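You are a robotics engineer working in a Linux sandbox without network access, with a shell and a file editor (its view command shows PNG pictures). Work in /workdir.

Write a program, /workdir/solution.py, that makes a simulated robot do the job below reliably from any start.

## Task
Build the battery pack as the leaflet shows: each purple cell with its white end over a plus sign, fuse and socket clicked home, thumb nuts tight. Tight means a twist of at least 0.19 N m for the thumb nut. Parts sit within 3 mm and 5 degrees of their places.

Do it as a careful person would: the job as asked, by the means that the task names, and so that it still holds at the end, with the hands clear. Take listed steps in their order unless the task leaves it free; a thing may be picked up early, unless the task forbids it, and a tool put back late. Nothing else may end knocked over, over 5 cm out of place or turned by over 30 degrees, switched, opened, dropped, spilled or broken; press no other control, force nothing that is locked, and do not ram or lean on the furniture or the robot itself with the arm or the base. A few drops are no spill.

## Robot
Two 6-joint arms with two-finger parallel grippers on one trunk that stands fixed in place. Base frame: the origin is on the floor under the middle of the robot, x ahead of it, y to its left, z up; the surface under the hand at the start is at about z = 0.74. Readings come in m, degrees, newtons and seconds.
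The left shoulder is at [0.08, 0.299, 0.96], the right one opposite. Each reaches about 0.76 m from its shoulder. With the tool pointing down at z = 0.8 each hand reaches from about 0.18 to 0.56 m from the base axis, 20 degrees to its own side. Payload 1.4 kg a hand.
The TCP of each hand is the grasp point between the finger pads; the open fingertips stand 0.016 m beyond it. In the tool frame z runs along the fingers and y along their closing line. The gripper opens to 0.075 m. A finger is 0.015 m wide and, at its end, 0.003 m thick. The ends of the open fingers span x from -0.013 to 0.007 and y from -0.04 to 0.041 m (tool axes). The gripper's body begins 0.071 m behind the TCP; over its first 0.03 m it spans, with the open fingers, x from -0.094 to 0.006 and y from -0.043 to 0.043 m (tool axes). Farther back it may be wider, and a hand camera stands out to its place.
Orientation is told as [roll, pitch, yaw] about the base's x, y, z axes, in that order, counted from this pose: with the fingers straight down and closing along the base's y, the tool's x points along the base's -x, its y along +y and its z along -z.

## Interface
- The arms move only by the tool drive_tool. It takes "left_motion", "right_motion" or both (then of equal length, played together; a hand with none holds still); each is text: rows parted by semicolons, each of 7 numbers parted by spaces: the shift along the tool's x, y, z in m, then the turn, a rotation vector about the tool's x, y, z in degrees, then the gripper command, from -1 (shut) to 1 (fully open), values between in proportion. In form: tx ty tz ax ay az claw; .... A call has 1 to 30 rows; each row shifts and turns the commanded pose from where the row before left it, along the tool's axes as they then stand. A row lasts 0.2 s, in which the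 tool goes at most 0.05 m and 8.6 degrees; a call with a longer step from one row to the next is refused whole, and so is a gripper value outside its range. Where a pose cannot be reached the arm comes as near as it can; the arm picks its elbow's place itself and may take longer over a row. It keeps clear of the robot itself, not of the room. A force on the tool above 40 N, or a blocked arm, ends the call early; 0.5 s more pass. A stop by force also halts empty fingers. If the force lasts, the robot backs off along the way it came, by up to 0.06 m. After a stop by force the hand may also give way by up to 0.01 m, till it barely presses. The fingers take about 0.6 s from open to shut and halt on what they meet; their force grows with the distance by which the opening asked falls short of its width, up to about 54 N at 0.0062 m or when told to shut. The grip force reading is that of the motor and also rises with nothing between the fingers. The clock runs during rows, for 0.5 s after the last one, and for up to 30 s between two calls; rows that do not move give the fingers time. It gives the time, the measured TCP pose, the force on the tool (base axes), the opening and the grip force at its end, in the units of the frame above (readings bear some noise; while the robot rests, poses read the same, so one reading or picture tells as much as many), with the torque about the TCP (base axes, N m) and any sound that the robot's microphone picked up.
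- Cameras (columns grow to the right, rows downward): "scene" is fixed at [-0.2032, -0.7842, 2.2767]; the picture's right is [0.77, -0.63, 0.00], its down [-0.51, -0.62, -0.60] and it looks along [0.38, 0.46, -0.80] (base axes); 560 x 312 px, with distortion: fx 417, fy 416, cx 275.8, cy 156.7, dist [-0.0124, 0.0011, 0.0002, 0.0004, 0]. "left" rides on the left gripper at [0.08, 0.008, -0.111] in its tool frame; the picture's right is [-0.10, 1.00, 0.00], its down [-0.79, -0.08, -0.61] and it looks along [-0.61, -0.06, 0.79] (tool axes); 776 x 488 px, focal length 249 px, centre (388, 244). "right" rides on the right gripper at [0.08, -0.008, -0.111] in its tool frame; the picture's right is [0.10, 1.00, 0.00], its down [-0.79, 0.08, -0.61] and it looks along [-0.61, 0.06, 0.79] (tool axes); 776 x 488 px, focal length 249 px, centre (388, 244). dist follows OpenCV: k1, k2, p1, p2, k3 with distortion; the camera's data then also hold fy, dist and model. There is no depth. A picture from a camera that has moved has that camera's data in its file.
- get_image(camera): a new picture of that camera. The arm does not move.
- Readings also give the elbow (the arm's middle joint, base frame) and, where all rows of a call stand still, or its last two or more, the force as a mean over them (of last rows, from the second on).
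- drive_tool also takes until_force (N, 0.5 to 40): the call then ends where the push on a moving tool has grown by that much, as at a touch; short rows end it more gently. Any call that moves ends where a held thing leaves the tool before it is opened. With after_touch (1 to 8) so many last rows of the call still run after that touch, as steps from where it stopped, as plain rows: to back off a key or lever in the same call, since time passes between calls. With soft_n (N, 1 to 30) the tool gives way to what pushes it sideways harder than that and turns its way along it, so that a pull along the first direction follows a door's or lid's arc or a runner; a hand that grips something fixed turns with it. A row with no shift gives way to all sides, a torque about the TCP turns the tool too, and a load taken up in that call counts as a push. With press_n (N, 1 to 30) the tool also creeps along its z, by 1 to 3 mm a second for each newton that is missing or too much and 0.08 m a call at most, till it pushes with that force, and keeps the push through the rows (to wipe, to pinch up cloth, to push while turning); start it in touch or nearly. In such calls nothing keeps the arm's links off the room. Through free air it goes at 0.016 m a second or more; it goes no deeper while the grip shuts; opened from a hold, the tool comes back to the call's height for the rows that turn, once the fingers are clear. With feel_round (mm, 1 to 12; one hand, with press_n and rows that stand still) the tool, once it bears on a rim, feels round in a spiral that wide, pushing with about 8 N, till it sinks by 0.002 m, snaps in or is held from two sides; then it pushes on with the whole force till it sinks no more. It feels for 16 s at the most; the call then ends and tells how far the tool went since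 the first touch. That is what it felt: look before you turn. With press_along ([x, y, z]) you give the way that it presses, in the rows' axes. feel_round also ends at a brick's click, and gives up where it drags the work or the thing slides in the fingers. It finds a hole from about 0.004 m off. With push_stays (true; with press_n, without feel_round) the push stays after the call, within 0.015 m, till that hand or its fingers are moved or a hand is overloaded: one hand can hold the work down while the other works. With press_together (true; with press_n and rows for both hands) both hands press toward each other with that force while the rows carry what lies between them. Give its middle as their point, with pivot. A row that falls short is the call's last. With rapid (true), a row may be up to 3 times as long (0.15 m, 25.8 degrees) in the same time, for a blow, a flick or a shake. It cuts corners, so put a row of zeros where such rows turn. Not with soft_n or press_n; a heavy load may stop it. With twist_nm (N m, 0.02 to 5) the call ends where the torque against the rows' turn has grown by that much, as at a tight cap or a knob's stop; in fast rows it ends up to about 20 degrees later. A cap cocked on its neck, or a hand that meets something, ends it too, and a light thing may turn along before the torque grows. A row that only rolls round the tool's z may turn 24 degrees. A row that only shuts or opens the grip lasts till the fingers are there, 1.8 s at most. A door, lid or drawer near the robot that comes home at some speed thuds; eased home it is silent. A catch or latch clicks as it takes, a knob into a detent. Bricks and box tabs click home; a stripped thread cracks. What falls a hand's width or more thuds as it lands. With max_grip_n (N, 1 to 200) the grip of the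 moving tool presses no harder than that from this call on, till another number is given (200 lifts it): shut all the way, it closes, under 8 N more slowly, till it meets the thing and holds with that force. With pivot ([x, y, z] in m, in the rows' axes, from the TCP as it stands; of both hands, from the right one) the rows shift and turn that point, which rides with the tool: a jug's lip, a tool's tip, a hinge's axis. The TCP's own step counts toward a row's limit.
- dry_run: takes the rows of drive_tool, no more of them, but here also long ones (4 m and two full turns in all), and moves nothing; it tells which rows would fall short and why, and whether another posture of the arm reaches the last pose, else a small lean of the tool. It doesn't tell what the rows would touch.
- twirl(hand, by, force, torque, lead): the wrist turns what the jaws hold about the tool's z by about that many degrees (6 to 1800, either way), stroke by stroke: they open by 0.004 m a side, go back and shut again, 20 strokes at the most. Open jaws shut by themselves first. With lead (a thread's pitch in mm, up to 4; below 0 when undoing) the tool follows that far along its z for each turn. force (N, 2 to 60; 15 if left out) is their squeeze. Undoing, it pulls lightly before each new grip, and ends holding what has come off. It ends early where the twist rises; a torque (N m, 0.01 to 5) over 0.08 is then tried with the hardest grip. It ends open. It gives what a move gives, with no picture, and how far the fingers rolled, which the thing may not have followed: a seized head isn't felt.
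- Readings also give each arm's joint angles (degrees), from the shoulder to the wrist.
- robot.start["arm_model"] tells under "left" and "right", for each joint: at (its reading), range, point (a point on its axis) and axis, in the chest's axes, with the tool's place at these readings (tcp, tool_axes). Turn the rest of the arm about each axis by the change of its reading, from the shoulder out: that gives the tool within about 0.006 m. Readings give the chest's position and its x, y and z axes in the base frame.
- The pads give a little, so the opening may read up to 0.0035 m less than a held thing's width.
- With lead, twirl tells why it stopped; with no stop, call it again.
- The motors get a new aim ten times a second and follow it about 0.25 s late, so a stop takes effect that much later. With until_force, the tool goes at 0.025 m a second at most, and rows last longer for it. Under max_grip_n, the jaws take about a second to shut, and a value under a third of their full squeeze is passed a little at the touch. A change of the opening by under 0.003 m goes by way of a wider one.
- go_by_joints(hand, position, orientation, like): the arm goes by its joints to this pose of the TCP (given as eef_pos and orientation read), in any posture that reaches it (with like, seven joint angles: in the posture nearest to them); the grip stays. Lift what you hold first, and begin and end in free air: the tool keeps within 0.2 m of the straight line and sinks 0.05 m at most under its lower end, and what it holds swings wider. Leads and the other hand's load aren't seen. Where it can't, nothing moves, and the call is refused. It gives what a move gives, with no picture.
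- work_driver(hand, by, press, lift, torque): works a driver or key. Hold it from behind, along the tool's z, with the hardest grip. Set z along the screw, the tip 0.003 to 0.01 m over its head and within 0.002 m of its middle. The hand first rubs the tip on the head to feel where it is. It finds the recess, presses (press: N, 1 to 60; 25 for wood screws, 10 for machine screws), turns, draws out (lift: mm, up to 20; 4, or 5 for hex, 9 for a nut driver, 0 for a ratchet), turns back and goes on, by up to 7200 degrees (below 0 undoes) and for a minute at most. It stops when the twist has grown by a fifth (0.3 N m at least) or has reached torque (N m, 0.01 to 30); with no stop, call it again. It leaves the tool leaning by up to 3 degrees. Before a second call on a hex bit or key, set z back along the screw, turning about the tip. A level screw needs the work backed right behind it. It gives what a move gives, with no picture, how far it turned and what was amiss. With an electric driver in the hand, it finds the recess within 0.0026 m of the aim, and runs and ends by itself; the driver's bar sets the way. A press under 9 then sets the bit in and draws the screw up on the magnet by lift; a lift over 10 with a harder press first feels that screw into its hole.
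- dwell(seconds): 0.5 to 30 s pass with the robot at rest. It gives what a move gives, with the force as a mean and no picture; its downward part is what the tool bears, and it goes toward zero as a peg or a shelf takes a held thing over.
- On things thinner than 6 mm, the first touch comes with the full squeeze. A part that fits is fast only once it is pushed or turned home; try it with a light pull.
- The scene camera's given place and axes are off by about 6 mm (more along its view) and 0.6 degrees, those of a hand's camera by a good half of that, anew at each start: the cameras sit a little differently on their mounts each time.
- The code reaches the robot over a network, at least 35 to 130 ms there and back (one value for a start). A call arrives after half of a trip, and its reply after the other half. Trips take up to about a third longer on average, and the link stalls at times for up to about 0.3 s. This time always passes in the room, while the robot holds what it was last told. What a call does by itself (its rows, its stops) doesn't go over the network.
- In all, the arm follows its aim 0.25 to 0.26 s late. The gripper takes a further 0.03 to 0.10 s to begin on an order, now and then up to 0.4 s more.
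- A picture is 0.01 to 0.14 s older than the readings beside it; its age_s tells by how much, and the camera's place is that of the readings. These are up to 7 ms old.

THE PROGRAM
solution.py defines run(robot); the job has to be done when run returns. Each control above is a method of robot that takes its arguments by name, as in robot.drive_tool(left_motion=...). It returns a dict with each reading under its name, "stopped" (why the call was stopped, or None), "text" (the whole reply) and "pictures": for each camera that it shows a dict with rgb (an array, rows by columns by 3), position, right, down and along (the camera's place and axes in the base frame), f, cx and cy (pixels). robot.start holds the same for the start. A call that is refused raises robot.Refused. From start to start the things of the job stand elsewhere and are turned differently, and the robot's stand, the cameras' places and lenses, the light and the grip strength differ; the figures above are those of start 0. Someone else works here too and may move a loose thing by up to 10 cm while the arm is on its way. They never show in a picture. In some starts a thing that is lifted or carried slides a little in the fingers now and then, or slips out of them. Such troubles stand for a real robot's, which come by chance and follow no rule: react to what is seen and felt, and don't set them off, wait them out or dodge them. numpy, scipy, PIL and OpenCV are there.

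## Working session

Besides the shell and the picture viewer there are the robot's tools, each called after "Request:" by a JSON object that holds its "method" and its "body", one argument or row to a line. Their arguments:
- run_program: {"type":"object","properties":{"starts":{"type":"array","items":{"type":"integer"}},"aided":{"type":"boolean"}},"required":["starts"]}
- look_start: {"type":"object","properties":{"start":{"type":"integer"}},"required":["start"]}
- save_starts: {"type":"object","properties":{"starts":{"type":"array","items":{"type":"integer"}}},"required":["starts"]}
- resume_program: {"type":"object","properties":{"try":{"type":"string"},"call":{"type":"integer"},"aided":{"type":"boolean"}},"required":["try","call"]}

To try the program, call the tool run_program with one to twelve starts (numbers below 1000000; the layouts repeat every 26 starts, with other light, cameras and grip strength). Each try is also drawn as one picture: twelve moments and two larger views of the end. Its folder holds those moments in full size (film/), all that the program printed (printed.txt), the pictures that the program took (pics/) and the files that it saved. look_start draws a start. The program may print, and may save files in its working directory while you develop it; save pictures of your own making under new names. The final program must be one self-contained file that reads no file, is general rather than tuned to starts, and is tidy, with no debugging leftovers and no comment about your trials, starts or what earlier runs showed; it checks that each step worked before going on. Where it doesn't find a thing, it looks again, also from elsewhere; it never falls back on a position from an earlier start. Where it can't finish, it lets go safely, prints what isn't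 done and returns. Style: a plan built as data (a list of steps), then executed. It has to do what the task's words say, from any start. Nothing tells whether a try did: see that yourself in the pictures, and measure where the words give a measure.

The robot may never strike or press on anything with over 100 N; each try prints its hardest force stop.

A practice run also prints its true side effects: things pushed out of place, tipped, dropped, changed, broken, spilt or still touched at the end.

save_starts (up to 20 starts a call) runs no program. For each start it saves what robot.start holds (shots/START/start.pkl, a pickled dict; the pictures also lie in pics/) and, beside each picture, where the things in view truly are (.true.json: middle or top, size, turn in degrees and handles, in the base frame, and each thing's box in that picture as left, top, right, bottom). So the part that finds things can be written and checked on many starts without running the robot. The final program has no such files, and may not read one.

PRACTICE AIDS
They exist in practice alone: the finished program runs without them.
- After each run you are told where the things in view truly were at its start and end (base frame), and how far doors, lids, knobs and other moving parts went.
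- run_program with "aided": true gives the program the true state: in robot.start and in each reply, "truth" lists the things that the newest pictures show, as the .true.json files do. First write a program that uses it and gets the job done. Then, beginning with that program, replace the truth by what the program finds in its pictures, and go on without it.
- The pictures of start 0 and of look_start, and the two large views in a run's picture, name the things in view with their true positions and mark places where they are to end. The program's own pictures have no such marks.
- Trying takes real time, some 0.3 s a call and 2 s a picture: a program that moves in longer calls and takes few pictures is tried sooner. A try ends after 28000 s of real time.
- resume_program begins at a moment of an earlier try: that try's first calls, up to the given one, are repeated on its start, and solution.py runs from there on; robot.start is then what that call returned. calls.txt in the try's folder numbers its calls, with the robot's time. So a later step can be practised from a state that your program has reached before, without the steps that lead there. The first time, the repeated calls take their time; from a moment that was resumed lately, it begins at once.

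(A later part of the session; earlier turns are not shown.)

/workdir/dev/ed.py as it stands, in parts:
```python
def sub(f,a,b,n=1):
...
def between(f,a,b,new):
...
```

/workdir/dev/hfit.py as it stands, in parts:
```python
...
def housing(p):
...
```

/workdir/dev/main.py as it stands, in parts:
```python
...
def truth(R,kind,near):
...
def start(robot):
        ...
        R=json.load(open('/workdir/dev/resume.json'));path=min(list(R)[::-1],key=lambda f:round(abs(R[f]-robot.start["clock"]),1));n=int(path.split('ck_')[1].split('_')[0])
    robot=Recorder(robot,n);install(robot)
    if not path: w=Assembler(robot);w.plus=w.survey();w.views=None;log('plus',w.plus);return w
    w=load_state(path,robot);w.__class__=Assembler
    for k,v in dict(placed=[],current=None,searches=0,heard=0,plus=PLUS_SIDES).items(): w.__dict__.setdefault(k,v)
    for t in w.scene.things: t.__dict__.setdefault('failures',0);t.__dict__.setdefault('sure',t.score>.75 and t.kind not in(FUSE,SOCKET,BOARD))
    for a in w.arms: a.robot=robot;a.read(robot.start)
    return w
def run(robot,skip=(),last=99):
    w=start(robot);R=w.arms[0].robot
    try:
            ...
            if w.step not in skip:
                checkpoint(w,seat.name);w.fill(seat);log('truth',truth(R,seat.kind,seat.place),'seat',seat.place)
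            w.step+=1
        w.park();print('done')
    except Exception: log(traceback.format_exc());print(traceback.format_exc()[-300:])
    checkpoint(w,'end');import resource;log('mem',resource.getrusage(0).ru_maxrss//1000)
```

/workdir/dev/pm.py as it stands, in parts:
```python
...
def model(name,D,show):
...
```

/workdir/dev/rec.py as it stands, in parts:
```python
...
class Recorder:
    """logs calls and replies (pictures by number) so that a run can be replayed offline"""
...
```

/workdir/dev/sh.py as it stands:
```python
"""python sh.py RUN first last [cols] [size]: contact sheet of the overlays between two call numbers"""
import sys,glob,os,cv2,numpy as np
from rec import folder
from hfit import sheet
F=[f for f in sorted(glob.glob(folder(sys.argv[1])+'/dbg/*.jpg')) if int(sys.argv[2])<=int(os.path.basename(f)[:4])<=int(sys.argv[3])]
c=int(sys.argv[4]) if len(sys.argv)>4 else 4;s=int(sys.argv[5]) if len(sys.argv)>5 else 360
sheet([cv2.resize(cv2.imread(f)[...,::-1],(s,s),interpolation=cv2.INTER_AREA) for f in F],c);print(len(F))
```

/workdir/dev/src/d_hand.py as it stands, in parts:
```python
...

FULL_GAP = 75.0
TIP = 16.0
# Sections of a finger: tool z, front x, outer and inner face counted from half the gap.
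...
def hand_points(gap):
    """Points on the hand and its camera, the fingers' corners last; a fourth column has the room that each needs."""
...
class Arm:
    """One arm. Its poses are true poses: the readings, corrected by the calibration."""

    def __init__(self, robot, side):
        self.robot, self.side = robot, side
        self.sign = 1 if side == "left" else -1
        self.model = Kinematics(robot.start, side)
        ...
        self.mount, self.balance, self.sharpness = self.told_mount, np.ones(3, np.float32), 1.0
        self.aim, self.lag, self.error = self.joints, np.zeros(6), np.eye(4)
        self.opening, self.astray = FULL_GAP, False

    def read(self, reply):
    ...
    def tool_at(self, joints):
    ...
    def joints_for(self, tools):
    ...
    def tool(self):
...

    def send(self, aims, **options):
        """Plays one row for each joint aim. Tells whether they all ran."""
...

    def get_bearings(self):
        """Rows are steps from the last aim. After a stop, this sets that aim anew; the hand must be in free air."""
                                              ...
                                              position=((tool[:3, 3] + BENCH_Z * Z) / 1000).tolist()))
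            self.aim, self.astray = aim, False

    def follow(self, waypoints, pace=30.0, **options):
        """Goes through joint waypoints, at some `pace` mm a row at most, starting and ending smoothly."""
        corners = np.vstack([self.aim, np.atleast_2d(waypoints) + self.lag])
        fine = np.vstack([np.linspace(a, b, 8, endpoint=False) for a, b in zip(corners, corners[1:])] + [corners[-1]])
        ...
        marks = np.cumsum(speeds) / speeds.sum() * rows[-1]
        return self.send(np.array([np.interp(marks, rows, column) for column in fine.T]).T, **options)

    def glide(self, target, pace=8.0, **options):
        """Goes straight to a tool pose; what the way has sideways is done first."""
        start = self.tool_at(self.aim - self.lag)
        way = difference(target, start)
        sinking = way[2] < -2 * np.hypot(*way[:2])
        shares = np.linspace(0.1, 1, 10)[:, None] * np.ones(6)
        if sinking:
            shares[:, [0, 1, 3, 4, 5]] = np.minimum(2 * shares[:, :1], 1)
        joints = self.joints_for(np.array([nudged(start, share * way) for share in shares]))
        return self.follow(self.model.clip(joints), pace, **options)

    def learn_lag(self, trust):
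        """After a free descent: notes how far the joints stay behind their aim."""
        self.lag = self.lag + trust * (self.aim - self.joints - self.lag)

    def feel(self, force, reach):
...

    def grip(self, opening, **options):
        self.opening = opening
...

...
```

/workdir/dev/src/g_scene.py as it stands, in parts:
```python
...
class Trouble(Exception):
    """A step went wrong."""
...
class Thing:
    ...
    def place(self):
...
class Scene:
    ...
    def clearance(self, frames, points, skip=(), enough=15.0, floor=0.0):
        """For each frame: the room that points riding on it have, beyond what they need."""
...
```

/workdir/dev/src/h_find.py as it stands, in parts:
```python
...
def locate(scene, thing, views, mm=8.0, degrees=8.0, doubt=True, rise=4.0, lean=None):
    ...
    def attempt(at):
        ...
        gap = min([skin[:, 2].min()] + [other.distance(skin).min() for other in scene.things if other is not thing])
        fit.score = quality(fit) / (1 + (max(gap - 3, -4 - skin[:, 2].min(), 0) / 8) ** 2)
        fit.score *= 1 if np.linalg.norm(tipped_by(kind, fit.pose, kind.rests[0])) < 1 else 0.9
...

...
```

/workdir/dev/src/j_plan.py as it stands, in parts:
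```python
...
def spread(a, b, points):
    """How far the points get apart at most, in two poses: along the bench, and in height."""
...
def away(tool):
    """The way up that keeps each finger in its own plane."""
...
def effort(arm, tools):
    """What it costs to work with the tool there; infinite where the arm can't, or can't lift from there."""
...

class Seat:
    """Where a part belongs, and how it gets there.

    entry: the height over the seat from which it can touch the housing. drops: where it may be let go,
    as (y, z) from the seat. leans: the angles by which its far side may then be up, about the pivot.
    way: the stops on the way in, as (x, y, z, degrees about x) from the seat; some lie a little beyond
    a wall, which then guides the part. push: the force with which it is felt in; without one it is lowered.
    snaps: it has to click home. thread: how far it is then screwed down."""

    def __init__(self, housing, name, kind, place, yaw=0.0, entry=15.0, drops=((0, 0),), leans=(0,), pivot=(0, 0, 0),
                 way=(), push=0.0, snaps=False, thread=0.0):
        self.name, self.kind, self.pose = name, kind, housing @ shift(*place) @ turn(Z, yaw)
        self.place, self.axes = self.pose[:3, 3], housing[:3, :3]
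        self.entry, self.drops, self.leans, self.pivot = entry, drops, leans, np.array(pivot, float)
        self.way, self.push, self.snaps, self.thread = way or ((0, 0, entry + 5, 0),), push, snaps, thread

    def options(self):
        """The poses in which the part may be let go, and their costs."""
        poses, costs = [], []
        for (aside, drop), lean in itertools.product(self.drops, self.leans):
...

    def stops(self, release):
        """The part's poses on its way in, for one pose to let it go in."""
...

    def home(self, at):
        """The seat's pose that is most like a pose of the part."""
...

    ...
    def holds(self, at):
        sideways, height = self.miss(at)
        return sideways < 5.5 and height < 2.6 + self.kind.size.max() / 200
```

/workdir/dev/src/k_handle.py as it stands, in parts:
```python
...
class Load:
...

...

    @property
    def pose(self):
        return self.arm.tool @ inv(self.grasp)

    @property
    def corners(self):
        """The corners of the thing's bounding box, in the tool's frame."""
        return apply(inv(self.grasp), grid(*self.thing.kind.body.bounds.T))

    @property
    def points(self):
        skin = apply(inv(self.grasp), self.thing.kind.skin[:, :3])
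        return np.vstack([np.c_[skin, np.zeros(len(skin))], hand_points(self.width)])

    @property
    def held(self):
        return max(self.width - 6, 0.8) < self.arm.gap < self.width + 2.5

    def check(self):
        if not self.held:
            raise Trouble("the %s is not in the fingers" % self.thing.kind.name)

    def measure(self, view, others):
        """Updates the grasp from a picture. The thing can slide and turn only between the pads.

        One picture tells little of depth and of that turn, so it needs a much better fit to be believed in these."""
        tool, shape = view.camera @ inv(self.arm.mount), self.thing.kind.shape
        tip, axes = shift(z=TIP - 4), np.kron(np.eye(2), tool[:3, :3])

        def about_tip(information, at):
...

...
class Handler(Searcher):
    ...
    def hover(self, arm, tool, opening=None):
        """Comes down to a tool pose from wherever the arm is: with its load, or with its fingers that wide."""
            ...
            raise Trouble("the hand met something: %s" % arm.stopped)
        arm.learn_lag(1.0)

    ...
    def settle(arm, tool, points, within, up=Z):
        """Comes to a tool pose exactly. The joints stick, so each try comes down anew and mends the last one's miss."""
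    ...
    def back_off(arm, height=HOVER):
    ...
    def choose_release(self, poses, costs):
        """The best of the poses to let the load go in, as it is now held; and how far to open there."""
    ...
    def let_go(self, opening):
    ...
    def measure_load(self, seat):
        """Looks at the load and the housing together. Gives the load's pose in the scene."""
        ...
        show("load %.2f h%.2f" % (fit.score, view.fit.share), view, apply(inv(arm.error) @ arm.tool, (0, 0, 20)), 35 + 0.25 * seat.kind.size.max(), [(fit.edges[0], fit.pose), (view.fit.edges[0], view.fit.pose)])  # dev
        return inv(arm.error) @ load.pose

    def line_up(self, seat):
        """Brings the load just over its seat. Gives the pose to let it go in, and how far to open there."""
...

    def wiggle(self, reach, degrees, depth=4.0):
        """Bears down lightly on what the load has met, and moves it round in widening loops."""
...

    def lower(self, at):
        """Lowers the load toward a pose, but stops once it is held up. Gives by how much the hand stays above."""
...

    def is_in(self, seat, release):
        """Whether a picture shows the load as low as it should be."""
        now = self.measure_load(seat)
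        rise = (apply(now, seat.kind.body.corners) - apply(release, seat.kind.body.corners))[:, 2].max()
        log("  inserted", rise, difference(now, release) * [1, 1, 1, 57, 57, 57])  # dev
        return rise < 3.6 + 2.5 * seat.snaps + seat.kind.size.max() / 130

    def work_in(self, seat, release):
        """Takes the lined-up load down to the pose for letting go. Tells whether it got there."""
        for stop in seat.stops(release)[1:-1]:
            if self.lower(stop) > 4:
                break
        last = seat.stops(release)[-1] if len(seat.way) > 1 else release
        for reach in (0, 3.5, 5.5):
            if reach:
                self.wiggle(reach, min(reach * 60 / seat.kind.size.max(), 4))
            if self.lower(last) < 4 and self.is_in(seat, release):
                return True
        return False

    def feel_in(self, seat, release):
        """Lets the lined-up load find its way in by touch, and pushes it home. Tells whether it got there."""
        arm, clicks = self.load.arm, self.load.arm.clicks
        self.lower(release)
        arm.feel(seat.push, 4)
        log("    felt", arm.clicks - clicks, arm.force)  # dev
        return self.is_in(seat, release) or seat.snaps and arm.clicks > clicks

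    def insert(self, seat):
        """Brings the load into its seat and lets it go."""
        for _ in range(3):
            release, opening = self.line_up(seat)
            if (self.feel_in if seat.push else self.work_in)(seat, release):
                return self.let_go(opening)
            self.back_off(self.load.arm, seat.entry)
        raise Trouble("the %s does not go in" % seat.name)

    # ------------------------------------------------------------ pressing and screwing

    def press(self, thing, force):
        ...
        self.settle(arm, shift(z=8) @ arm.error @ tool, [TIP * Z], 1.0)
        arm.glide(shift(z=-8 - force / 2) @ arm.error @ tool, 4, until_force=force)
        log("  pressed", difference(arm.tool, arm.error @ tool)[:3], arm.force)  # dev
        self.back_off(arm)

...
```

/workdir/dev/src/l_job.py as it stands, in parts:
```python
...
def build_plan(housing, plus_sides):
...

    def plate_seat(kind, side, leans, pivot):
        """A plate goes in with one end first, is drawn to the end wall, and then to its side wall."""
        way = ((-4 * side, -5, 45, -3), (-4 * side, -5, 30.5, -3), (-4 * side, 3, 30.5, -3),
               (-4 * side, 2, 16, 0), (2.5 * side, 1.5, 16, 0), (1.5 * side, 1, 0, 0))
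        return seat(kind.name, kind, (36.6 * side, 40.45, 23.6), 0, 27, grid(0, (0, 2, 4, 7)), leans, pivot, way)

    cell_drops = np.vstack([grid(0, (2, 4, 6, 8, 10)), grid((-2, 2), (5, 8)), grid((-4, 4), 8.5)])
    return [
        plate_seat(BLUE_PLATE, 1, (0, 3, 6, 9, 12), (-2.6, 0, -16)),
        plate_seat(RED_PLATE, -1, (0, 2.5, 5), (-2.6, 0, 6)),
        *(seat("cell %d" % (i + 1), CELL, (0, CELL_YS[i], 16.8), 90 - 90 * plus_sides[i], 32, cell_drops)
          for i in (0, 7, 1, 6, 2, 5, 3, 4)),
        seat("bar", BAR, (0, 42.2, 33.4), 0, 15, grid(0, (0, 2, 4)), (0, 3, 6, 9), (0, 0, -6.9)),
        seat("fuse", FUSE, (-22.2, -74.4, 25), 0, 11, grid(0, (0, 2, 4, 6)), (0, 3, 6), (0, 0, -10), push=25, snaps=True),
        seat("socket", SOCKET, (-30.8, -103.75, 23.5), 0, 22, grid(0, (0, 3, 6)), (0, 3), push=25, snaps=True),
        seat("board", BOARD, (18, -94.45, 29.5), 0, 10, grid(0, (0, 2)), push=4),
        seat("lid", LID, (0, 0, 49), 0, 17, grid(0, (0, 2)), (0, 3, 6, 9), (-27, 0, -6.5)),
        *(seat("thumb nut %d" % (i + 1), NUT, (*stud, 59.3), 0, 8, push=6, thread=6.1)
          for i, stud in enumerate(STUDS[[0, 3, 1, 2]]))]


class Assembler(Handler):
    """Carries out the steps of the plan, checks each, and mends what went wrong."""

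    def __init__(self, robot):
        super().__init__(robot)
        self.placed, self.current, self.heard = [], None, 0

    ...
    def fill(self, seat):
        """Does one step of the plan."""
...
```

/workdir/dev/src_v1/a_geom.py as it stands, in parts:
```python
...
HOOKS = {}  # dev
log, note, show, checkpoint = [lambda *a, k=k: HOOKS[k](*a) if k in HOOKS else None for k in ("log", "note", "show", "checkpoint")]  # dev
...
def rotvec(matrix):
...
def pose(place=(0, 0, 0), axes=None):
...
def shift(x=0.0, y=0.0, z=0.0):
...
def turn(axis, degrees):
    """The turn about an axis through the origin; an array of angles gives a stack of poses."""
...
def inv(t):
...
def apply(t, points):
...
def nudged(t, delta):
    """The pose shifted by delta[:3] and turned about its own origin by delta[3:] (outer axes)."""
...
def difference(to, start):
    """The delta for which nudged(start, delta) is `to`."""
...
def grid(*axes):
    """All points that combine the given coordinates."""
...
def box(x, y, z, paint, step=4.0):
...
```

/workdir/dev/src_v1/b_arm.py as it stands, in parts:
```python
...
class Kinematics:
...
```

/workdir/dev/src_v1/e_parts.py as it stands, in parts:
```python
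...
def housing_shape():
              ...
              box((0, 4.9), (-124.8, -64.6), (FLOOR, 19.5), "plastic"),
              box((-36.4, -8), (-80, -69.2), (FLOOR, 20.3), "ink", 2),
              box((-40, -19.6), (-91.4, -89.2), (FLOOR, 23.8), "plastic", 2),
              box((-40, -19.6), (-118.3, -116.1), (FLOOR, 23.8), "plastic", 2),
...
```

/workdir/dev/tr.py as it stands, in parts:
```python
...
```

```bash
cd /workdir/dev; ./lg.sh 028 698 800 2 | grep -v "^ \|^g_sc"; python tr.py 028_start7 86 698 800 bar;  python sh.py 028_start7 699 790 5 300
```

```text
698 housing 0.72 700 1 err [1.6 -2.2 1.7 0.2 0 0 ]
698 seat 0.78 miss 1.13 0.92 [0.2 -0.6 -0.9 0 0 0.8]
698 truth (([469., -17., 19]), -90.0, 24) seat [463.3 -22.8 18.8]
698 ===== bar t 1211 cpu 81
705 match bar 0.57 -> [0.79] [0.7 -2.5 -0.4 2.4 0.5 0.1]
705 plan first 0.00 last 0.00 direct 0.00
705 move bar [261 -425 11] right w 20 open 34.00 skew 0.00 cost 0.00 joints [-42 21 125 32 -3 56] direct
708 hover 0.84 106 [-0.7 0.7 -1 -0.2 0.1 -0.3]
710 settle 1.13 0.20
711 down [0.8 0.3 -0.8 -0.1 0.1 0 ] [-1 0.1 1.9]
712 gap 18.90 of 20
717 housing 0.59 352 1 err [0 -0.5 -0.7 0.3 0 0.2]
717 held [0.65, 0.65, 0.65] 1 65 [2.4 0 3.5 0 -0.5 -0.2] [3.2 -0.1 1.2 0 -0.5 -0.2] gap 18.90
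717 line-up 4.70 3.92 release [0 0 0 0 0 -0] 28.00
719 settle 0.70 0.48
720 housing 0.67 348 1 err [0.3 -0.8 -0.5 0.3 0 0.1]
720 held [0.64, 0.64, 0.65] 1 63 [0 0 1.7 0 -0.5 0.1] [-3.2 -0.1 -0.7 -0.1 0 0.1] gap 18.90
720 line-up 3.28 0.42 release [0 0 0 0 0 -0] 28.00
722 settle 1.57 0.50
723 housing 0.65 325 1 err [1.1 -2 -0.9 0.4 0.2 0 ]
723 held [0.66, 0.66, 0.68] 1 67 [1.8 0.1 2.5 0.1 -0.5 0 ] [2.6 0.1 0.6 0.1 -0.2 0 ] gap 18.90
723 line-up 0.90 0.54 release [0 0 0 0 0 -0] 28.00
724 down 10.09 [-0.1 -0.8 -0.4 -0.1 -0.1 0.2] [-3.5 -1.4 0 ]
725 down 0.00 [-0.3 -1 2.8 -0.6 -0.2 0.3] [-3.5 0.3 6.9]
726 housing 0.62 297 1 err [0.6 -1.9 -1.7 0.7 0.6 0.1]
726 held [0.41, 0.35, 0.43, 0.42, 0.34, 0.43, 0.31] 0 67 [-0.9 -0.1 0.7 -0.1 -0.1 0.2] [-1 -0.1 -0.5 -0.1 0.3 0 ] gap 18.90
726 inserted 6.08 [0.2 -0.1 4 -1.2 -0.4 0.2]
729 wiggle -0.89 [-3.4 0 6.6]
730 down 0.00 [1 -0.2 3.1 -0.8 -0.5 0 ] [1.7 5.6 9.6]
731 housing 0.62 311 1 err [1.1 -2.3 -1.5 0.8 0.9 0 ]
731 held [0.42, 0.38, 0.4, 0.4, 0.29, 0.4, 0.2] 0 64 [0.1 -0.1 -1.1 0 0.1 0 ] [-0.6 0 -0.3 0 0.2 0 ] gap 18.90
731 inserted 5.34 [0.6 0.6 3.3 -1.2 -0.7 0 ]
734 wiggle -0.49 [-4.4 -2.5 6.1]
735 down 0.00 [0.6 0.6 2.9 -0.6 -0.2 0 ] [-3.7 0.4 5 ]
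736 housing 0.61 307 1 err [1.1 -2.2 -1.7 0.7 0.8 -0.1]
736 held [0.39, 0.41, 0.4, 0.33, 0.17, 0.39, 0.21] 1 63 [0.7 -0.1 -1.6 0 0.1 0 ] [-0.2 0 -0.1 0 0.1 0 ] gap 18.90
736 inserted 4.15 [0.6 0.8 3.2 -0.5 -0.1 0.1]
739 housing 0.61 400 1 err [0.6 -1.5 1.1 0.5 0.2 0 ]
739 seat 0.27 miss 0.31 0.27 [0.1 0 -0.3 0 0 0.2]
745 match bar 0.79 -> [0.55, 0.56] [-0.1 -1.2 -0.1 0.1 -2.7 -0.6]
745 seat 0.56 miss 1.75 4.23 [0.4 -0.4 3.1 -0.5 -2.8 -0.5]
748 housing 0.67 373 1 err [0.7 -2.4 -0.7 0 0 -0.2]
750 settle 1.41 0.24
752 settle 0.61 1.01
753 stop r8r: touch
753 pressed [-0.2 0.8 -0.7] [-2.6 -1.8 0.7]
755 housing 0.62 442 1 err [0.8 -0.9 0.7 -0.1 0.4 0.1]
755 seat 0.59 miss 0.71 5.82 [-0.1 0.5 2.9 1.4 -2.7 0 ]
762 match bar 0.56 -> [0.45, 0.44, 0.51, 0.39, 0.34, 0.58] [11.1 -2.6 -24 1 -0.4 -178.4]
762 seat 0.58 miss 12.50 21.50 [11.5 -3 -20.9 0.2 2.1 0.2]
762 TROUBLE the bar does not sit in its place
762 plan first inf last 0.00 direct inf
762 TROUBLE the bar can't be reached
764 housing 0.46 503 1 err [0.8 -1.5 -0.1 0.2 0.2 0 ]
766 housing 0.56 468 1 err [1.3 -2 0.9 0.2 0 -0.2]
768 housing 0.70 693 1 err [0.4 -2.9 -0.2 -0.2 0.3 -0.2]
768 match bar 0.58 -> [0.57] [-0.3 0.2 0.9 -0.2 -2.1 -0.3]
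768 plan first inf last 0.00 direct inf
768 TROUBLE the bar can't be reached
770 housing 0.68 689 1 err [0.2 -2.3 -0.1 -0.2 0.2 -0.1]
772 housing 0.47 512 1 err [0.8 -3.1 -0.7 0.4 0.1 -0.1]
774 housing 0.54 481 1 err [0.2 0.2 1.4 -0.1 -0.2 0.2]
774 match bar 0.57 -> [0.57] [-7.8 3.3 12.6 -1.3 1.5 -0.8]
774 plan first 0.22 last 0.00 direct 0.22
774 move bar [465 -98 28] right w 20 open 34.00 skew 0.00 cost 0.22 joints [33 58 51 71 0 -58] direct
777 hover 0.30 99 [-3.6 0.2 0.8 0 0 1.2]
777 TROUBLE the bar is not where it was
779 housing 0.58 700 1 err [-0.2 0.9 0.7 -0.1 0.2 0.4]
781 housing 0.67 594 1 err [1.7 -1.6 1.3 0.1 0.2 -0.2]
783 housing 0.63 687 1 err [-0.1 -0.7 0.1 0.2 0.1 0.1]
785 housing 0.59 691 1 err [0.3 -1.6 -0.1 0.4 0 0 ]
787 housing 0.61 632 1 err [1.6 -1.1 1 0.2 0.2 0 ]
787 match bar 0.30 -> [0.11, 0.17, 0.06, 0.04, 0.05, 0.33, 0.4] [-6.3 12.5 12.3 5.3 5.2 177.5]
793 match bar 0.40 -> [0.31, 0.28, 0.31, 0.29, 0.54, 0.3, 0.36] [7 -28.7 -10.5 5.2 -1.4 2.9]
793 plan first 0.24 last 0.00 direct 0.38
793 move bar [466 -114 30] right w 20 open 34.00 skew 0.00 cost 0.35 joints [16 44 78 52 -11 105] direct
797 hover 0.37 92 [-3.2 0.1 -0.2 0 0 -0.8]
797 TROUBLE the bar is not where it was
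799 housing 0.73 700 1 err [1.4 -3.2 -0.3 0 0.5 -0.1]

712:274,-416,7 y81 t1 | 713:274,-416,34 y81 t1 | 714:468,-88,77 y-92 t3 | 715:466,-90,74 y-91 t3 | 716:465,-90,56 y-91 t2 | 718:471,-89,67 y-90 t2 | 719:468,-91,53 y-90 t2 | 721:469,-91,62 y-90 t2 | 722:469,-92,54 y-90 t2 | 724:468,-92,43 y-90 t2 | 725:468,-92,37 y-90 t1 | 727:468,-92,36 y-90 t0 | 728:469,-92,36 y-90 t1 | 729:469,-92,36 y-90 t0 | 733:469,-92,36 y-90 t1 | 734:469,-92,36 y-90 t0
28
```

View /workdir/v/a.png

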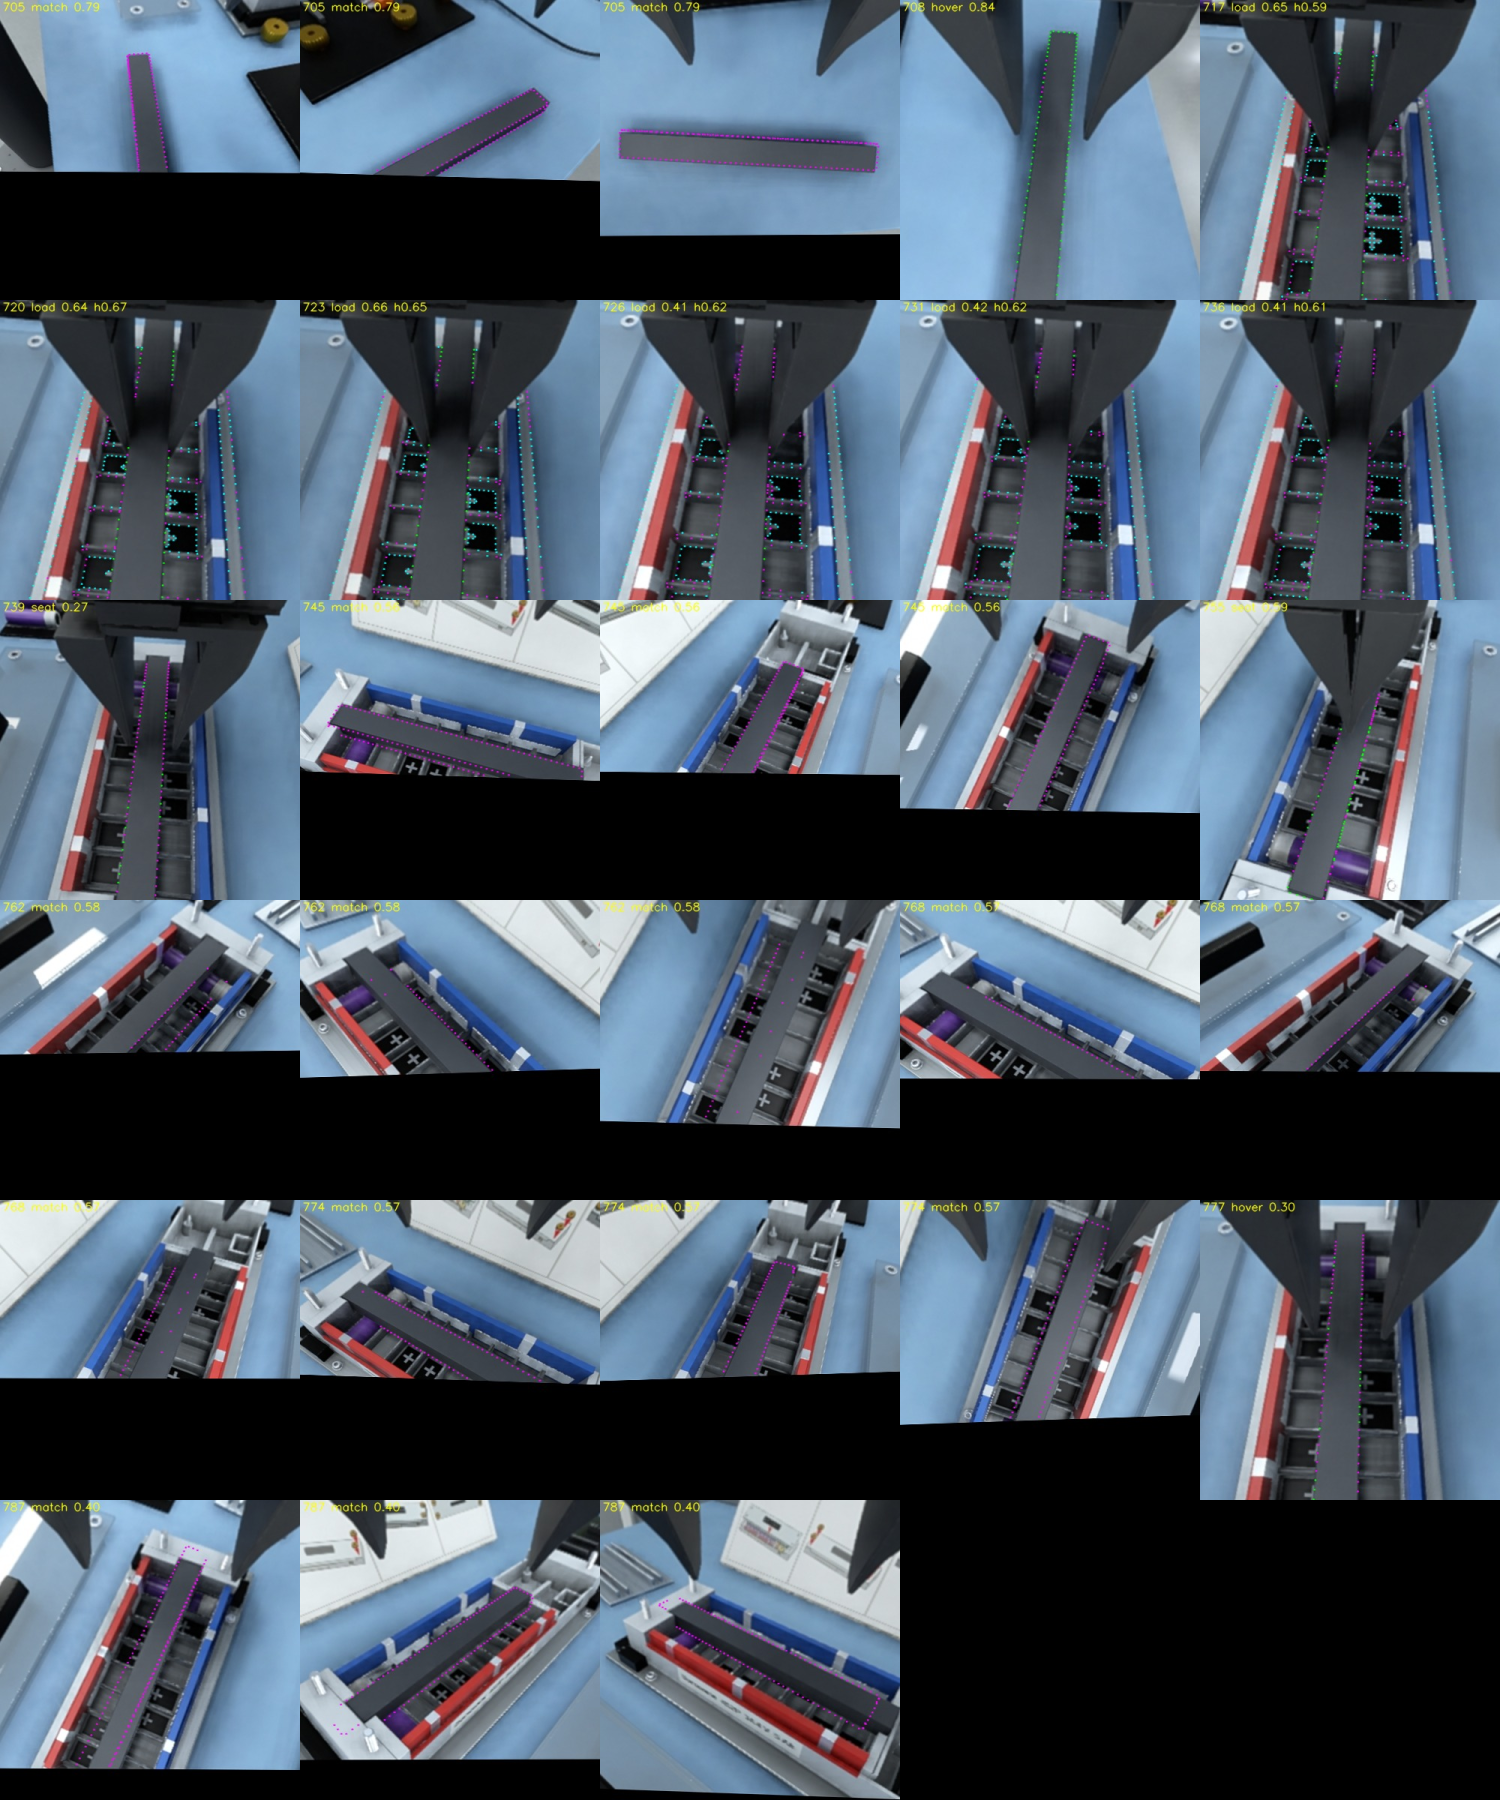

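```bash
cd /workdir/dev; cat ed.py; sed -n 1,215p src/a_geom.py | grep -n "def \|^class \|^[A-Z_]* =\|import" ; grep -n "\.aim\|\.lag" src/*.py | grep -v "^src/d_hand"
```

```text
def sub(f,a,b,n=1):
    f=f if '.' in f else __import__('glob').glob('/workdir/dev/src/%s_*.py'%f)[0]
    s=open(f).read();assert s.count(a)>=1,(f,a);open(f,'w').write(s.replace(a,b) if n==0 else s.replace(a,b,n))
def between(f,a,b,new):
    f=f if '.' in f else __import__('glob').glob('/workdir/dev/src/%s_*.py'%f)[0]
    s=open(f).read();i=s.index(a);j=s.index(b,i) if b else len(s);open(f,'w').write(s[:i]+new+s[j:])
1:import collections
2:import contextlib
3:import copy
4:import functools
5:import itertools
7:import cv2
8:import numpy as np
9:from scipy.linalg import block_diag
10:from scipy.spatial import ConvexHull, cKDTree
11:from scipy.spatial.transform import Rotation
16:HOOKS = {}  # dev
18:BENCH_Z = 740.0
22:def unit(v):
26:def rotation(vector):
31:def rotvec(matrix):
35:def pose(place=(0, 0, 0), axes=None):
43:def shift(x=0.0, y=0.0, z=0.0):
47:def turn(axis, degrees):
55:def inv(t):
59:def apply(t, points):
63:def nudged(t, delta):
68:def difference(to, start):
73:def angle_between(a, b):
77:def heading(v):
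81:def grid(*axes):
88:class Solid:
91:    def __init__(self, planes, corners, paint, points=(), tangents=(), spine=(), radius=0.0):
97:def along(a, b, step):
105:def box(x, y, z, paint, step=4.0):
121:def rod(axis, middle, radius, ends, paint, step=3.0):
127:    def ring(count):
147:def hull(corners, paint, edges=(), step=2.0):
156:class Shape:
159:    def __init__(self, solids):
175:    def outline(self, eye):
186:    def may_meet(self, eye, rays):
191:    def cast(self, eye, rays):
211:    def distance(self, points):
src/g_scene.py:111:        start = arm.aim - arm.lag
src/i_survey.py:41:            arm.follow(self.scene.raised(arm, arm.aim - arm.lag, arm.tool[2, 3] + 40))
src/k_handle.py:215:        tool = arm.tool_at(arm.aim - arm.lag)
src/k_handle.py:338:        tool, middle = arm.tool_at(arm.aim - arm.lag), load.pose[:3, 3]
src/k_handle.py:345:        arm.send(arm.model.clip(arm.joints_for(np.array(tools))) + arm.lag)
src/k_handle.py:352:        drop = arm.tool_at(arm.aim - arm.lag)[2, 3] - tool[2, 3]
```

```bash
cd /workdir/dev; sed -n 10,20p src/a_geom.py; grep -n "# dev" src/a_geom.py; cat > /tmp/e1.py <<'E'
from ed import *
# ---- dead bands
sub('d','FULL_GAP = 75.0\n','# Friction leaves each joint so many degrees behind its aim.\nDEAD_BANDS = np.array([0.05, 0.3, 0.1, 0.5, 0.45, 0.5])\nFULL_GAP = 75.0\n')
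sub('d','''    """One arm. Its poses are true poses: the readings, corrected by the calibration."""''',
'''    """One arm. Its poses are true poses: the readings, corrected by the calibration.

    goal: where the joints are meant to be. aim: what the motors are told for that. drag: on which side of its
    dead band each joint is, from -1 to 1. lag: what else keeps them off their aim. error: the move that takes
    the scene to where this arm, as it stands, sees it."""''')
sub('d','''        self.aim, self.lag, self.error = self.joints, np.zeros(6), np.eye(4)
''','''        self.goal, self.aim, self.drag, self.lag = self.joints, self.joints, np.zeros(6), np.zeros(6)
        self.error = np.eye(4)
''')
between('d','    def send(self, aims','    def get_bearings','''    @property
    def meant(self):
        return self.tool_at(self.goal)

    def send(self, aims, **options):
        """Plays one row for each joint aim. Tells whether they all ran."""
        tools = self.model.forward(np.vstack([self.aim, aims]))
        claw = np.clip(2 * self.opening / FULL_GAP - 1, -1, 1)
        rows = [" ".join(f"{v:.6f}" for v in (*step[:3, 3] / 1000, *np.degrees(rotvec(step)), claw))
                for step in inv(tools[:-1]) @ tools[1:]]
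        for first in range(0, len(rows), 30):
            motion = {self.side + "_motion": "; ".join(rows[first:first + 30])}
            self.read(self.robot.drive_tool(**motion, **options))
            if self.stopped or "press_n" in options:
                self.goal, self.aim, self.drag, self.astray = self.joints, self.joints, np.zeros(6), True
                return False
        self.aim = aims[-1]
        return True

    def play(self, goals, **options):
        """Takes the joints through one goal a row, aiming beyond each by their dead bands."""
        aims, side = [], self.drag
        for goal in goals:
            side = np.clip(side + (goal - self.goal) / 0.08, -1, 1)
            self.goal, self.drag = goal, self.drag + np.clip(side - self.drag, -0.7, 0.7)
            aims.append(goal + self.lag + DEAD_BANDS * self.drag)
        return self.send(aims, **options)

''')
sub('d','''            self.aim, self.astray = aim, False''','''            self.goal, self.aim, self.drag, self.astray = aim, aim, np.zeros(6), False''')
sub('d','corners = np.vstack([self.aim, np.atleast_2d(waypoints) + self.lag])','corners = np.vstack([self.goal, waypoints])')
sub('d','return self.send(np.array([np.interp(marks','return self.play(np.array([np.interp(marks')
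between('d','    def glide','    def grip','''    def glide(self, target, pace=8.0, **options):
        """Goes straight to a tool pose."""
        start = self.meant
        tools = [nudged(start, share * difference(target, start)) for share in np.linspace(0.1, 1, 10)]
        return self.follow(self.model.clip(self.joints_for(np.array(tools))), pace, **options)

    def learn_lag(self, trust):
        """After a free move: notes how far the joints stay from their goal."""
        self.lag = self.lag + trust * (self.goal - self.joints)

    def feel(self, force, reach):
        """Presses down and feels round till what the hand holds sinks in."""
        self.send([self.aim], press_n=force, feel_round=reach, press_along=(-self.tool[2, :3]).tolist())

''')
sub('g','start = arm.aim - arm.lag','start = arm.goal')
sub('i','arm, arm.aim - arm.lag, arm','arm, arm.goal, arm')
sub('k','arm.tool_at(arm.aim - arm.lag)','arm.meant',0)
sub('k','arm.send(arm.model.clip(arm.joints_for(np.array(tools))) + arm.lag)','arm.play(arm.model.clip(arm.joints_for(np.array(tools))))')
sub('k','''        tool = arm.meant
        arm.glide(shift(*height * away(tool)) @ tool)''','''        arm.glide(shift(*height * away(arm.meant)) @ arm.meant)''')
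sub('k','arm.learn_lag(1.0)','arm.learn_lag(0.8)')
# ---- seats and ways
between('j','class Seat:','    def options(self)','''class Seat:
    """Where a part belongs, and how it gets there.

    entry: the height over the seat from which it can touch the housing. throat: the height below which nothing
    can hold it up any more. drops: where it may be let go, as (y, z) from the seat. leans: the angles by which
    its far side may then be up, about the pivot. ways: each lists stops on the way in, as (x, y, z, degrees
    about x, degrees about y) from the seat; some lie beyond a wall, which then guides the part.
    push: the force with which it is felt in; without one it is lowered. snaps: it has to click home.
    thread: how far it is then screwed down."""

    def __init__(self, housing, name, kind, place, yaw=0.0, entry=15.0, throat=5.0, drops=((0, 0),), leans=(0,),
                 pivot=(0, 0, 0), ways=(), push=0.0, snaps=False, thread=0.0):
        self.name, self.kind, self.pose = name, kind, housing @ shift(*place) @ turn(Z, yaw)
        self.place, self.axes = self.pose[:3, 3], housing[:3, :3]
        self.entry, self.throat, self.drops, self.leans, self.pivot = entry, throat, drops, leans, np.array(pivot, float)
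        self.ways = (*ways, ((0, 0, entry + 5, 0, 0), (0, 0, 0, 0, 0)))
        self.push, self.snaps, self.thread = push, snaps, thread

''')
between('j','    def stops(self','    def home(self','''    def stops(self, release, way):
        """The part's poses on a way in, for one pose to let it go in."""
        above = release[2, 3] - self.place[2]
        return np.array([nudged(release, np.r_[self.axes @ (x, y, max(z - above, 0)), self.axes[:, :2] @ np.radians(tips)])
                         for x, y, z, *tips in way])

''')
between('k','    def line_up(self','    def wiggle','''    def choose_way(self, seat, release, failed):
        """The way in that suits the hand best, and has failed least. The last one, straight down, is a makeshift."""
        load, costs = self.load, []
        for way in seat.ways:
            tools = seat.stops(release, way)[:-1] @ load.grasp
            room = self.scene.clearance(tools, hand_points(load.width), [load.thing]).min()
            costs.append(effort(load.arm, tools).max() + 2 * max(1 - room, 0) + 4 * failed.count(way))
        log("    ways", np.round(costs, 1).tolist())  # dev
        return seat.ways[np.argmin(np.r_[costs[:-1], min(costs[-1], 20) + 7])]

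    def line_up(self, seat, failed):
        """Brings the load to the start of a way in. Gives the way, the pose to let go in, and how far to open there."""
        load, arm = self.load, self.load.arm
        release, opening = self.choose_release(*seat.options())
        way = self.choose_way(seat, release, failed)
        within = 2.4 if len(way) > 2 else 1.0 + seat.kind.size.max() / 300
        self.hover(arm, seat.stops(release, way)[0] @ load.grasp)
        for attempt in range(4):
            now = self.measure_load(seat)
            poses, costs = seat.options()
            apart = np.linalg.norm(difference(poses, release) * [1, 1, 0, 30, 30, 30], axis=1)
            release, opening = self.choose_release(poses, costs + np.minimum(apart, 1) + apart / 10)
            first = seat.stops(release, way)[0]
            miss = spread(now, first, seat.kind.body.corners)
            log("  line-up", miss[0], miss[1], "release", difference(release, seat.home(release)) * [1, 1, 1, 57, 57, 57], opening)  # dev
            if miss[0] < within * (1 + attempt / 3) and miss[1] < 4 or attempt == 3:
                return way, release, opening
            if miss[0] > 15:
                self.hover(arm, first @ load.grasp)
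            else:
                self.settle(arm, arm.error @ first @ load.grasp, load.corners, within)

''')
between('k','    def is_in(self','    # ------------------------------------------------------------ pressing','''    def is_in(self, seat, release):
        """Whether a picture shows the load past all that could hold it up, or as low as it should be let go."""
        now, corners = self.measure_load(seat), seat.kind.body.corners
        rise, drop = ((apply(at, corners) - apply(seat.home(at), corners))[:, 2] for at in (now, release))
        log("  inserted", rise.max(), drop.max(), difference(now, release) * [1, 1, 1, 57, 57, 57])  # dev
        return (rise < np.maximum(seat.throat, drop + 3.5)).all()

    def work_in(self, seat, stops, release):
        """Takes the lined-up load down its way, and wiggles it where it is held up. Tells whether it got in."""
        reaches = [3.5, 5.5]
        for left, stop in zip(range(len(stops))[::-1], stops):
            while self.lower(stop) > (6.5 if left else 4.5) or not (left or self.is_in(seat, release)):
                if not reaches:
                    return False
                reach = reaches.pop(0)
                self.wiggle(reach, min(reach * 60 / seat.kind.size.max(), 4))
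        return True

    def feel_in(self, seat, stops, release):
        """Lets the lined-up load find its way in by touch, and pushes it home. Tells whether it got there."""
        arm, clicks = self.load.arm, self.load.arm.clicks
        self.lower(stops[-1])
        arm.feel(seat.push, 4)
        log("    felt", arm.clicks - clicks, arm.force)  # dev
        return self.is_in(seat, release) or seat.snaps and arm.clicks > clicks

    def insert(self, seat):
        """Brings the load into its seat and lets it go."""
        failed = []
        while len(failed) < 3:
            way, release, opening = self.line_up(seat, failed)
            if (self.feel_in if seat.push else self.work_in)(seat, seat.stops(release, way)[1:], release):
                return self.let_go(opening)
            failed.append(way)
            self.back_off(self.load.arm, seat.entry)
        raise Trouble("the %s does not go in" % seat.name)

''')
sub('k','''        return inv(arm.error) @ load.pose
''','''        HOOKS["meas"](self, seat, fit, view)  # dev
        return inv(arm.error) @ load.pose
''')
between('l','    def plate_seat','class Assembler','''    def plate_seat(kind, side, leans, pivot):
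        """A plate goes in with one end first, is drawn to the end wall, and then to its side wall."""
        way = np.multiply(((-6, -8, 46, -4.5, 0), (-6, -8, 30.5, -4.5, 0), (-6, 7, 30.5, -4.5, 0), (-6, 5, 14, 0, 0),
                           (4.5, 3, 14, 0, 0), (3, 2, 5, 0, 0), (1, 1, 0, 0, 0)), (side, 1, 1, 1, 1)).tolist()
        return seat(kind.name, kind, (36.4 * side, 40.45, 23.6), 0, 27, 8, grid(0, (0, 2, 4)), leans, pivot, [way])

    def cell_seat(i):
        """A cell goes in with either end first, is drawn to the plate there, and then laid level."""
        way = ((-5, 0, 44, 0, 12), (-5, 0, 31, 0, 12), (4, 0, 31, 0, 12), (4, 0, 25, 0, 2), (2.5, 0, 17, 0, 0), (0.5, 0, 0, 0, 0))
        drops = np.vstack([grid(0, (2, 4, 6, 8, 10)), grid((-2, 2), (5, 8)), grid((-4, 4), 8.5)])
        return seat("cell %d" % (i + 1), CELL, (0, CELL_YS[i], 16.8), 90 - 90 * plus_sides[i], 32, 23, drops,
                    ways=[np.multiply(way, (side, 1, 1, 1, side)).tolist() for side in (1, -1)])

    return [
        plate_seat(BLUE_PLATE, 1, (0, 3, 6, 9, 12), (-2.6, 0, -16)),
        plate_seat(RED_PLATE, -1, (0, 2.5, 5), (-2.6, 0, 6)),
        *map(cell_seat, (0, 7, 1, 6, 2, 5, 3, 4)),
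        seat("bar", BAR, (0, 42.2, 33.4), 0, 15, 6.5, grid(0, (0, 2)), (0, 3, 6, 9), (0, 0, -6.9)),
        seat("fuse", FUSE, (-22.2, -74.4, 25), 0, 11, 6, grid(0, (0, 2, 4, 6)), (0, 3, 6), (0, 0, -10), push=25, snaps=True),
        seat("socket", SOCKET, (-30.8, -103.75, 23.5), 0, 22, 8, grid(0, (0, 3, 6)), (0, 3), push=25, snaps=True),
        seat("board", BOARD, (18, -94.45, 29.5), 0, 10, 4.5, grid(0, (0, 2)), push=4),
        seat("lid", LID, (0, 0, 49), 0, 17, 6.5, grid(0, (0, 2)), (0, 3, 6, 9), (-27, 0, -6.5)),
        *(seat("thumb nut %d" % (i + 1), NUT, (*stud, 59.3), 0, 8, 4, push=6, thread=6.1)
          for i, stud in enumerate(STUDS[[0, 3, 1, 2]]))]


''')
# ---- penetration, seat hypothesis
sub('h','(1 + (max(gap - 3, -4 - skin[:, 2].min(), 0) / 8) ** 2)','(1 + (max(gap - 3, -4 - gap, 0) / 8) ** 2)')
sub('e','''              box((-36.4, -8), (-80, -69.2), (FLOOR, 20.3), "ink", 2),
''','''              box((-36.4, -8), (-80, -74.7), (FLOOR, 20.3), "ink", 2),
              box((-36.4, -8), (-74.5, -69.2), (FLOOR, 20.3), "ink", 2),
''')
sub('main.py','''    robot=Recorder(robot,n);install(robot)
''','''    robot=Recorder(robot,n);install(robot)
    mf=open('meas.pkl','wb')
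    def meas(w,seat,fit,view):
        L=w.load;H=inv(w.housing.pose);E=inv(L.arm.error);now=E@L.pose;t=truth(robot,seat.kind,now[:3,3])
        pickle.dump(dict(n=robot.n,name=seat.name,side=L.arm.side,now=H@now,fit=H@E@fit.pose,taken=H@E@L.arm.tool@inv(L.taken),tool=H@E@L.arm.tool,truth=t,score=fit.score,H=w.housing.pose,err=L.arm.error),mf);mf.flush()
    a_geom.HOOKS['meas']=meas
''')
sub('main.py',"    for a in w.arms: a.robot=robot;a.read(robot.start)\n","    for a in w.arms:\n        a.robot=robot;a.read(robot.start)\n        if 'goal' not in a.__dict__: a.goal,a.drag,a.lag=a.aim,np.zeros(6),np.zeros(6)\n")
E
python /tmp/e1.py 2>&1 || PYTHONPATH=. python /tmp/e1.py
```

```text
from scipy.spatial import ConvexHull, cKDTree
from scipy.spatial.transform import Rotation

# ---------------------------------------------------------------- poses
# Lengths are in mm. A pose is a 4 x 4 matrix. Heights count from the bench top.

HOOKS = {}  # dev
log, note, show, checkpoint = [lambda *a, k=k: HOOKS[k](*a) if k in HOOKS else None for k in ("log", "note", "show", "checkpoint")]  # dev
BENCH_Z = 740.0
X, Y, Z = np.eye(3)

16:HOOKS = {}  # dev
17:log, note, show, checkpoint = [lambda *a, k=k: HOOKS[k](*a) if k in HOOKS else None for k in ("log", "note", "show", "checkpoint")]  # dev
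Traceback (most recent call last):
  File "/tmp/e1.py", line 1, in <module>
    from ed import *
ModuleNotFoundError: No module named 'ed'
```

```bash
cd /workdir/dev; cat > /tmp/e2.py <<'E'
from ed import *
sub('j','return sideways < 5.5 and height < 2.6 + self.kind.size.max() / 200','return sideways < 5.5 and height < min(self.throat - 1, 2.6 + self.kind.size.max() / 65)')
sub('k','''        arm.glide(shift(z=-8 - force / 2) @ arm.error @ tool, 4, until_force=force)
''','''        arm.glide(arm.error @ tool, 4, until_force=GUARD_N)
        arm.bear_down(force)
''')
sub('d','''    def feel(self, force, reach):
        """Presses down and feels round till what the hand holds sinks in."""
        self.send([self.aim], press_n=force, feel_round=reach, press_along=(-self.tool[2, :3]).tolist())
''','''    def bear_down(self, force, **options):
        self.send([self.aim] * 3, press_n=force, press_along=(-self.tool[2, :3]).tolist(), **options)
''')
sub('k','arm.feel(seat.push, 4)','arm.bear_down(seat.push, feel_round=4)')
sub('main.py',"checkpoint(w,seat.name);w.fill(seat);log(","checkpoint(w,seat.name)\n                try: w.fill(seat)\n                except Stuck as e:\n                    log('STUCK',e);print('STUCK',e);stuck+=1\n                    if stuck>1 or w.step<2: break\n                log(")
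sub('main.py',"def run(robot,skip=(),last=99):\n","def run(robot,skip=(),last=99,tries=4):\n    import l_job;l_job.TRIES=tries;stuck=0\n")
E
PYTHONPATH=. python /tmp/e2.py; cat > /workdir/solution.py <<'E'
import sys; sys.path.insert(0,'/workdir/dev')
import main
def run(robot): main.run(robot,last=6,tries=3)
E
python -c "
import main"; cat rs.py; cat resume.json
```

```text
"""python rs.py RUN [label]: registers the checkpoints of a run for resuming"""
import sys,json,os,glob
from rec import folder
f='/workdir/dev/resume.json';R=json.load(open(f)) if os.path.exists(f) else {};d=folder(sys.argv[1]);T={int(l.split()[0]):float(l.split()[1]) for l in open(d+'/calls.txt') if l[0].isdigit()}
for p in sorted(glob.glob(d+'/ck_*.pkl'),key=lambda p:int(p.split('ck_')[1].split('_')[0])):
    n=int(p.split('ck_')[1].split('_')[0])
    if n in T and (len(sys.argv)<3 or any(a in p for a in sys.argv[2:])): R.pop(p,0);R[p]=T[n];print(os.path.basename(p)[3:-4],end=' ')
json.dump(R,open(f,'w'))
{"/workdir/runs/018_start7/ck_86_blueplate.pkl": 135.6, "/workdir/runs/023_start7/ck_86_fuse.pkl": 135.3, "/workdir/runs/023_start7/ck_121_heldfuse.pkl": 223.6, "/workdir/runs/023_start7/ck_150_socket.pkl": 270.3, "/workdir/runs/023_start7/ck_209_board.pkl": 404.3, "/workdir/runs/023_start7/ck_254_lid.pkl": 468.5, "/workdir/runs/023_start7/ck_268_heldlid.pkl": 493.5, "/workdir/runs/023_start7/ck_341_end.pkl": 658.5, "/workdir/runs/026_start7/ck_365_on.pkl": 699.6}
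```

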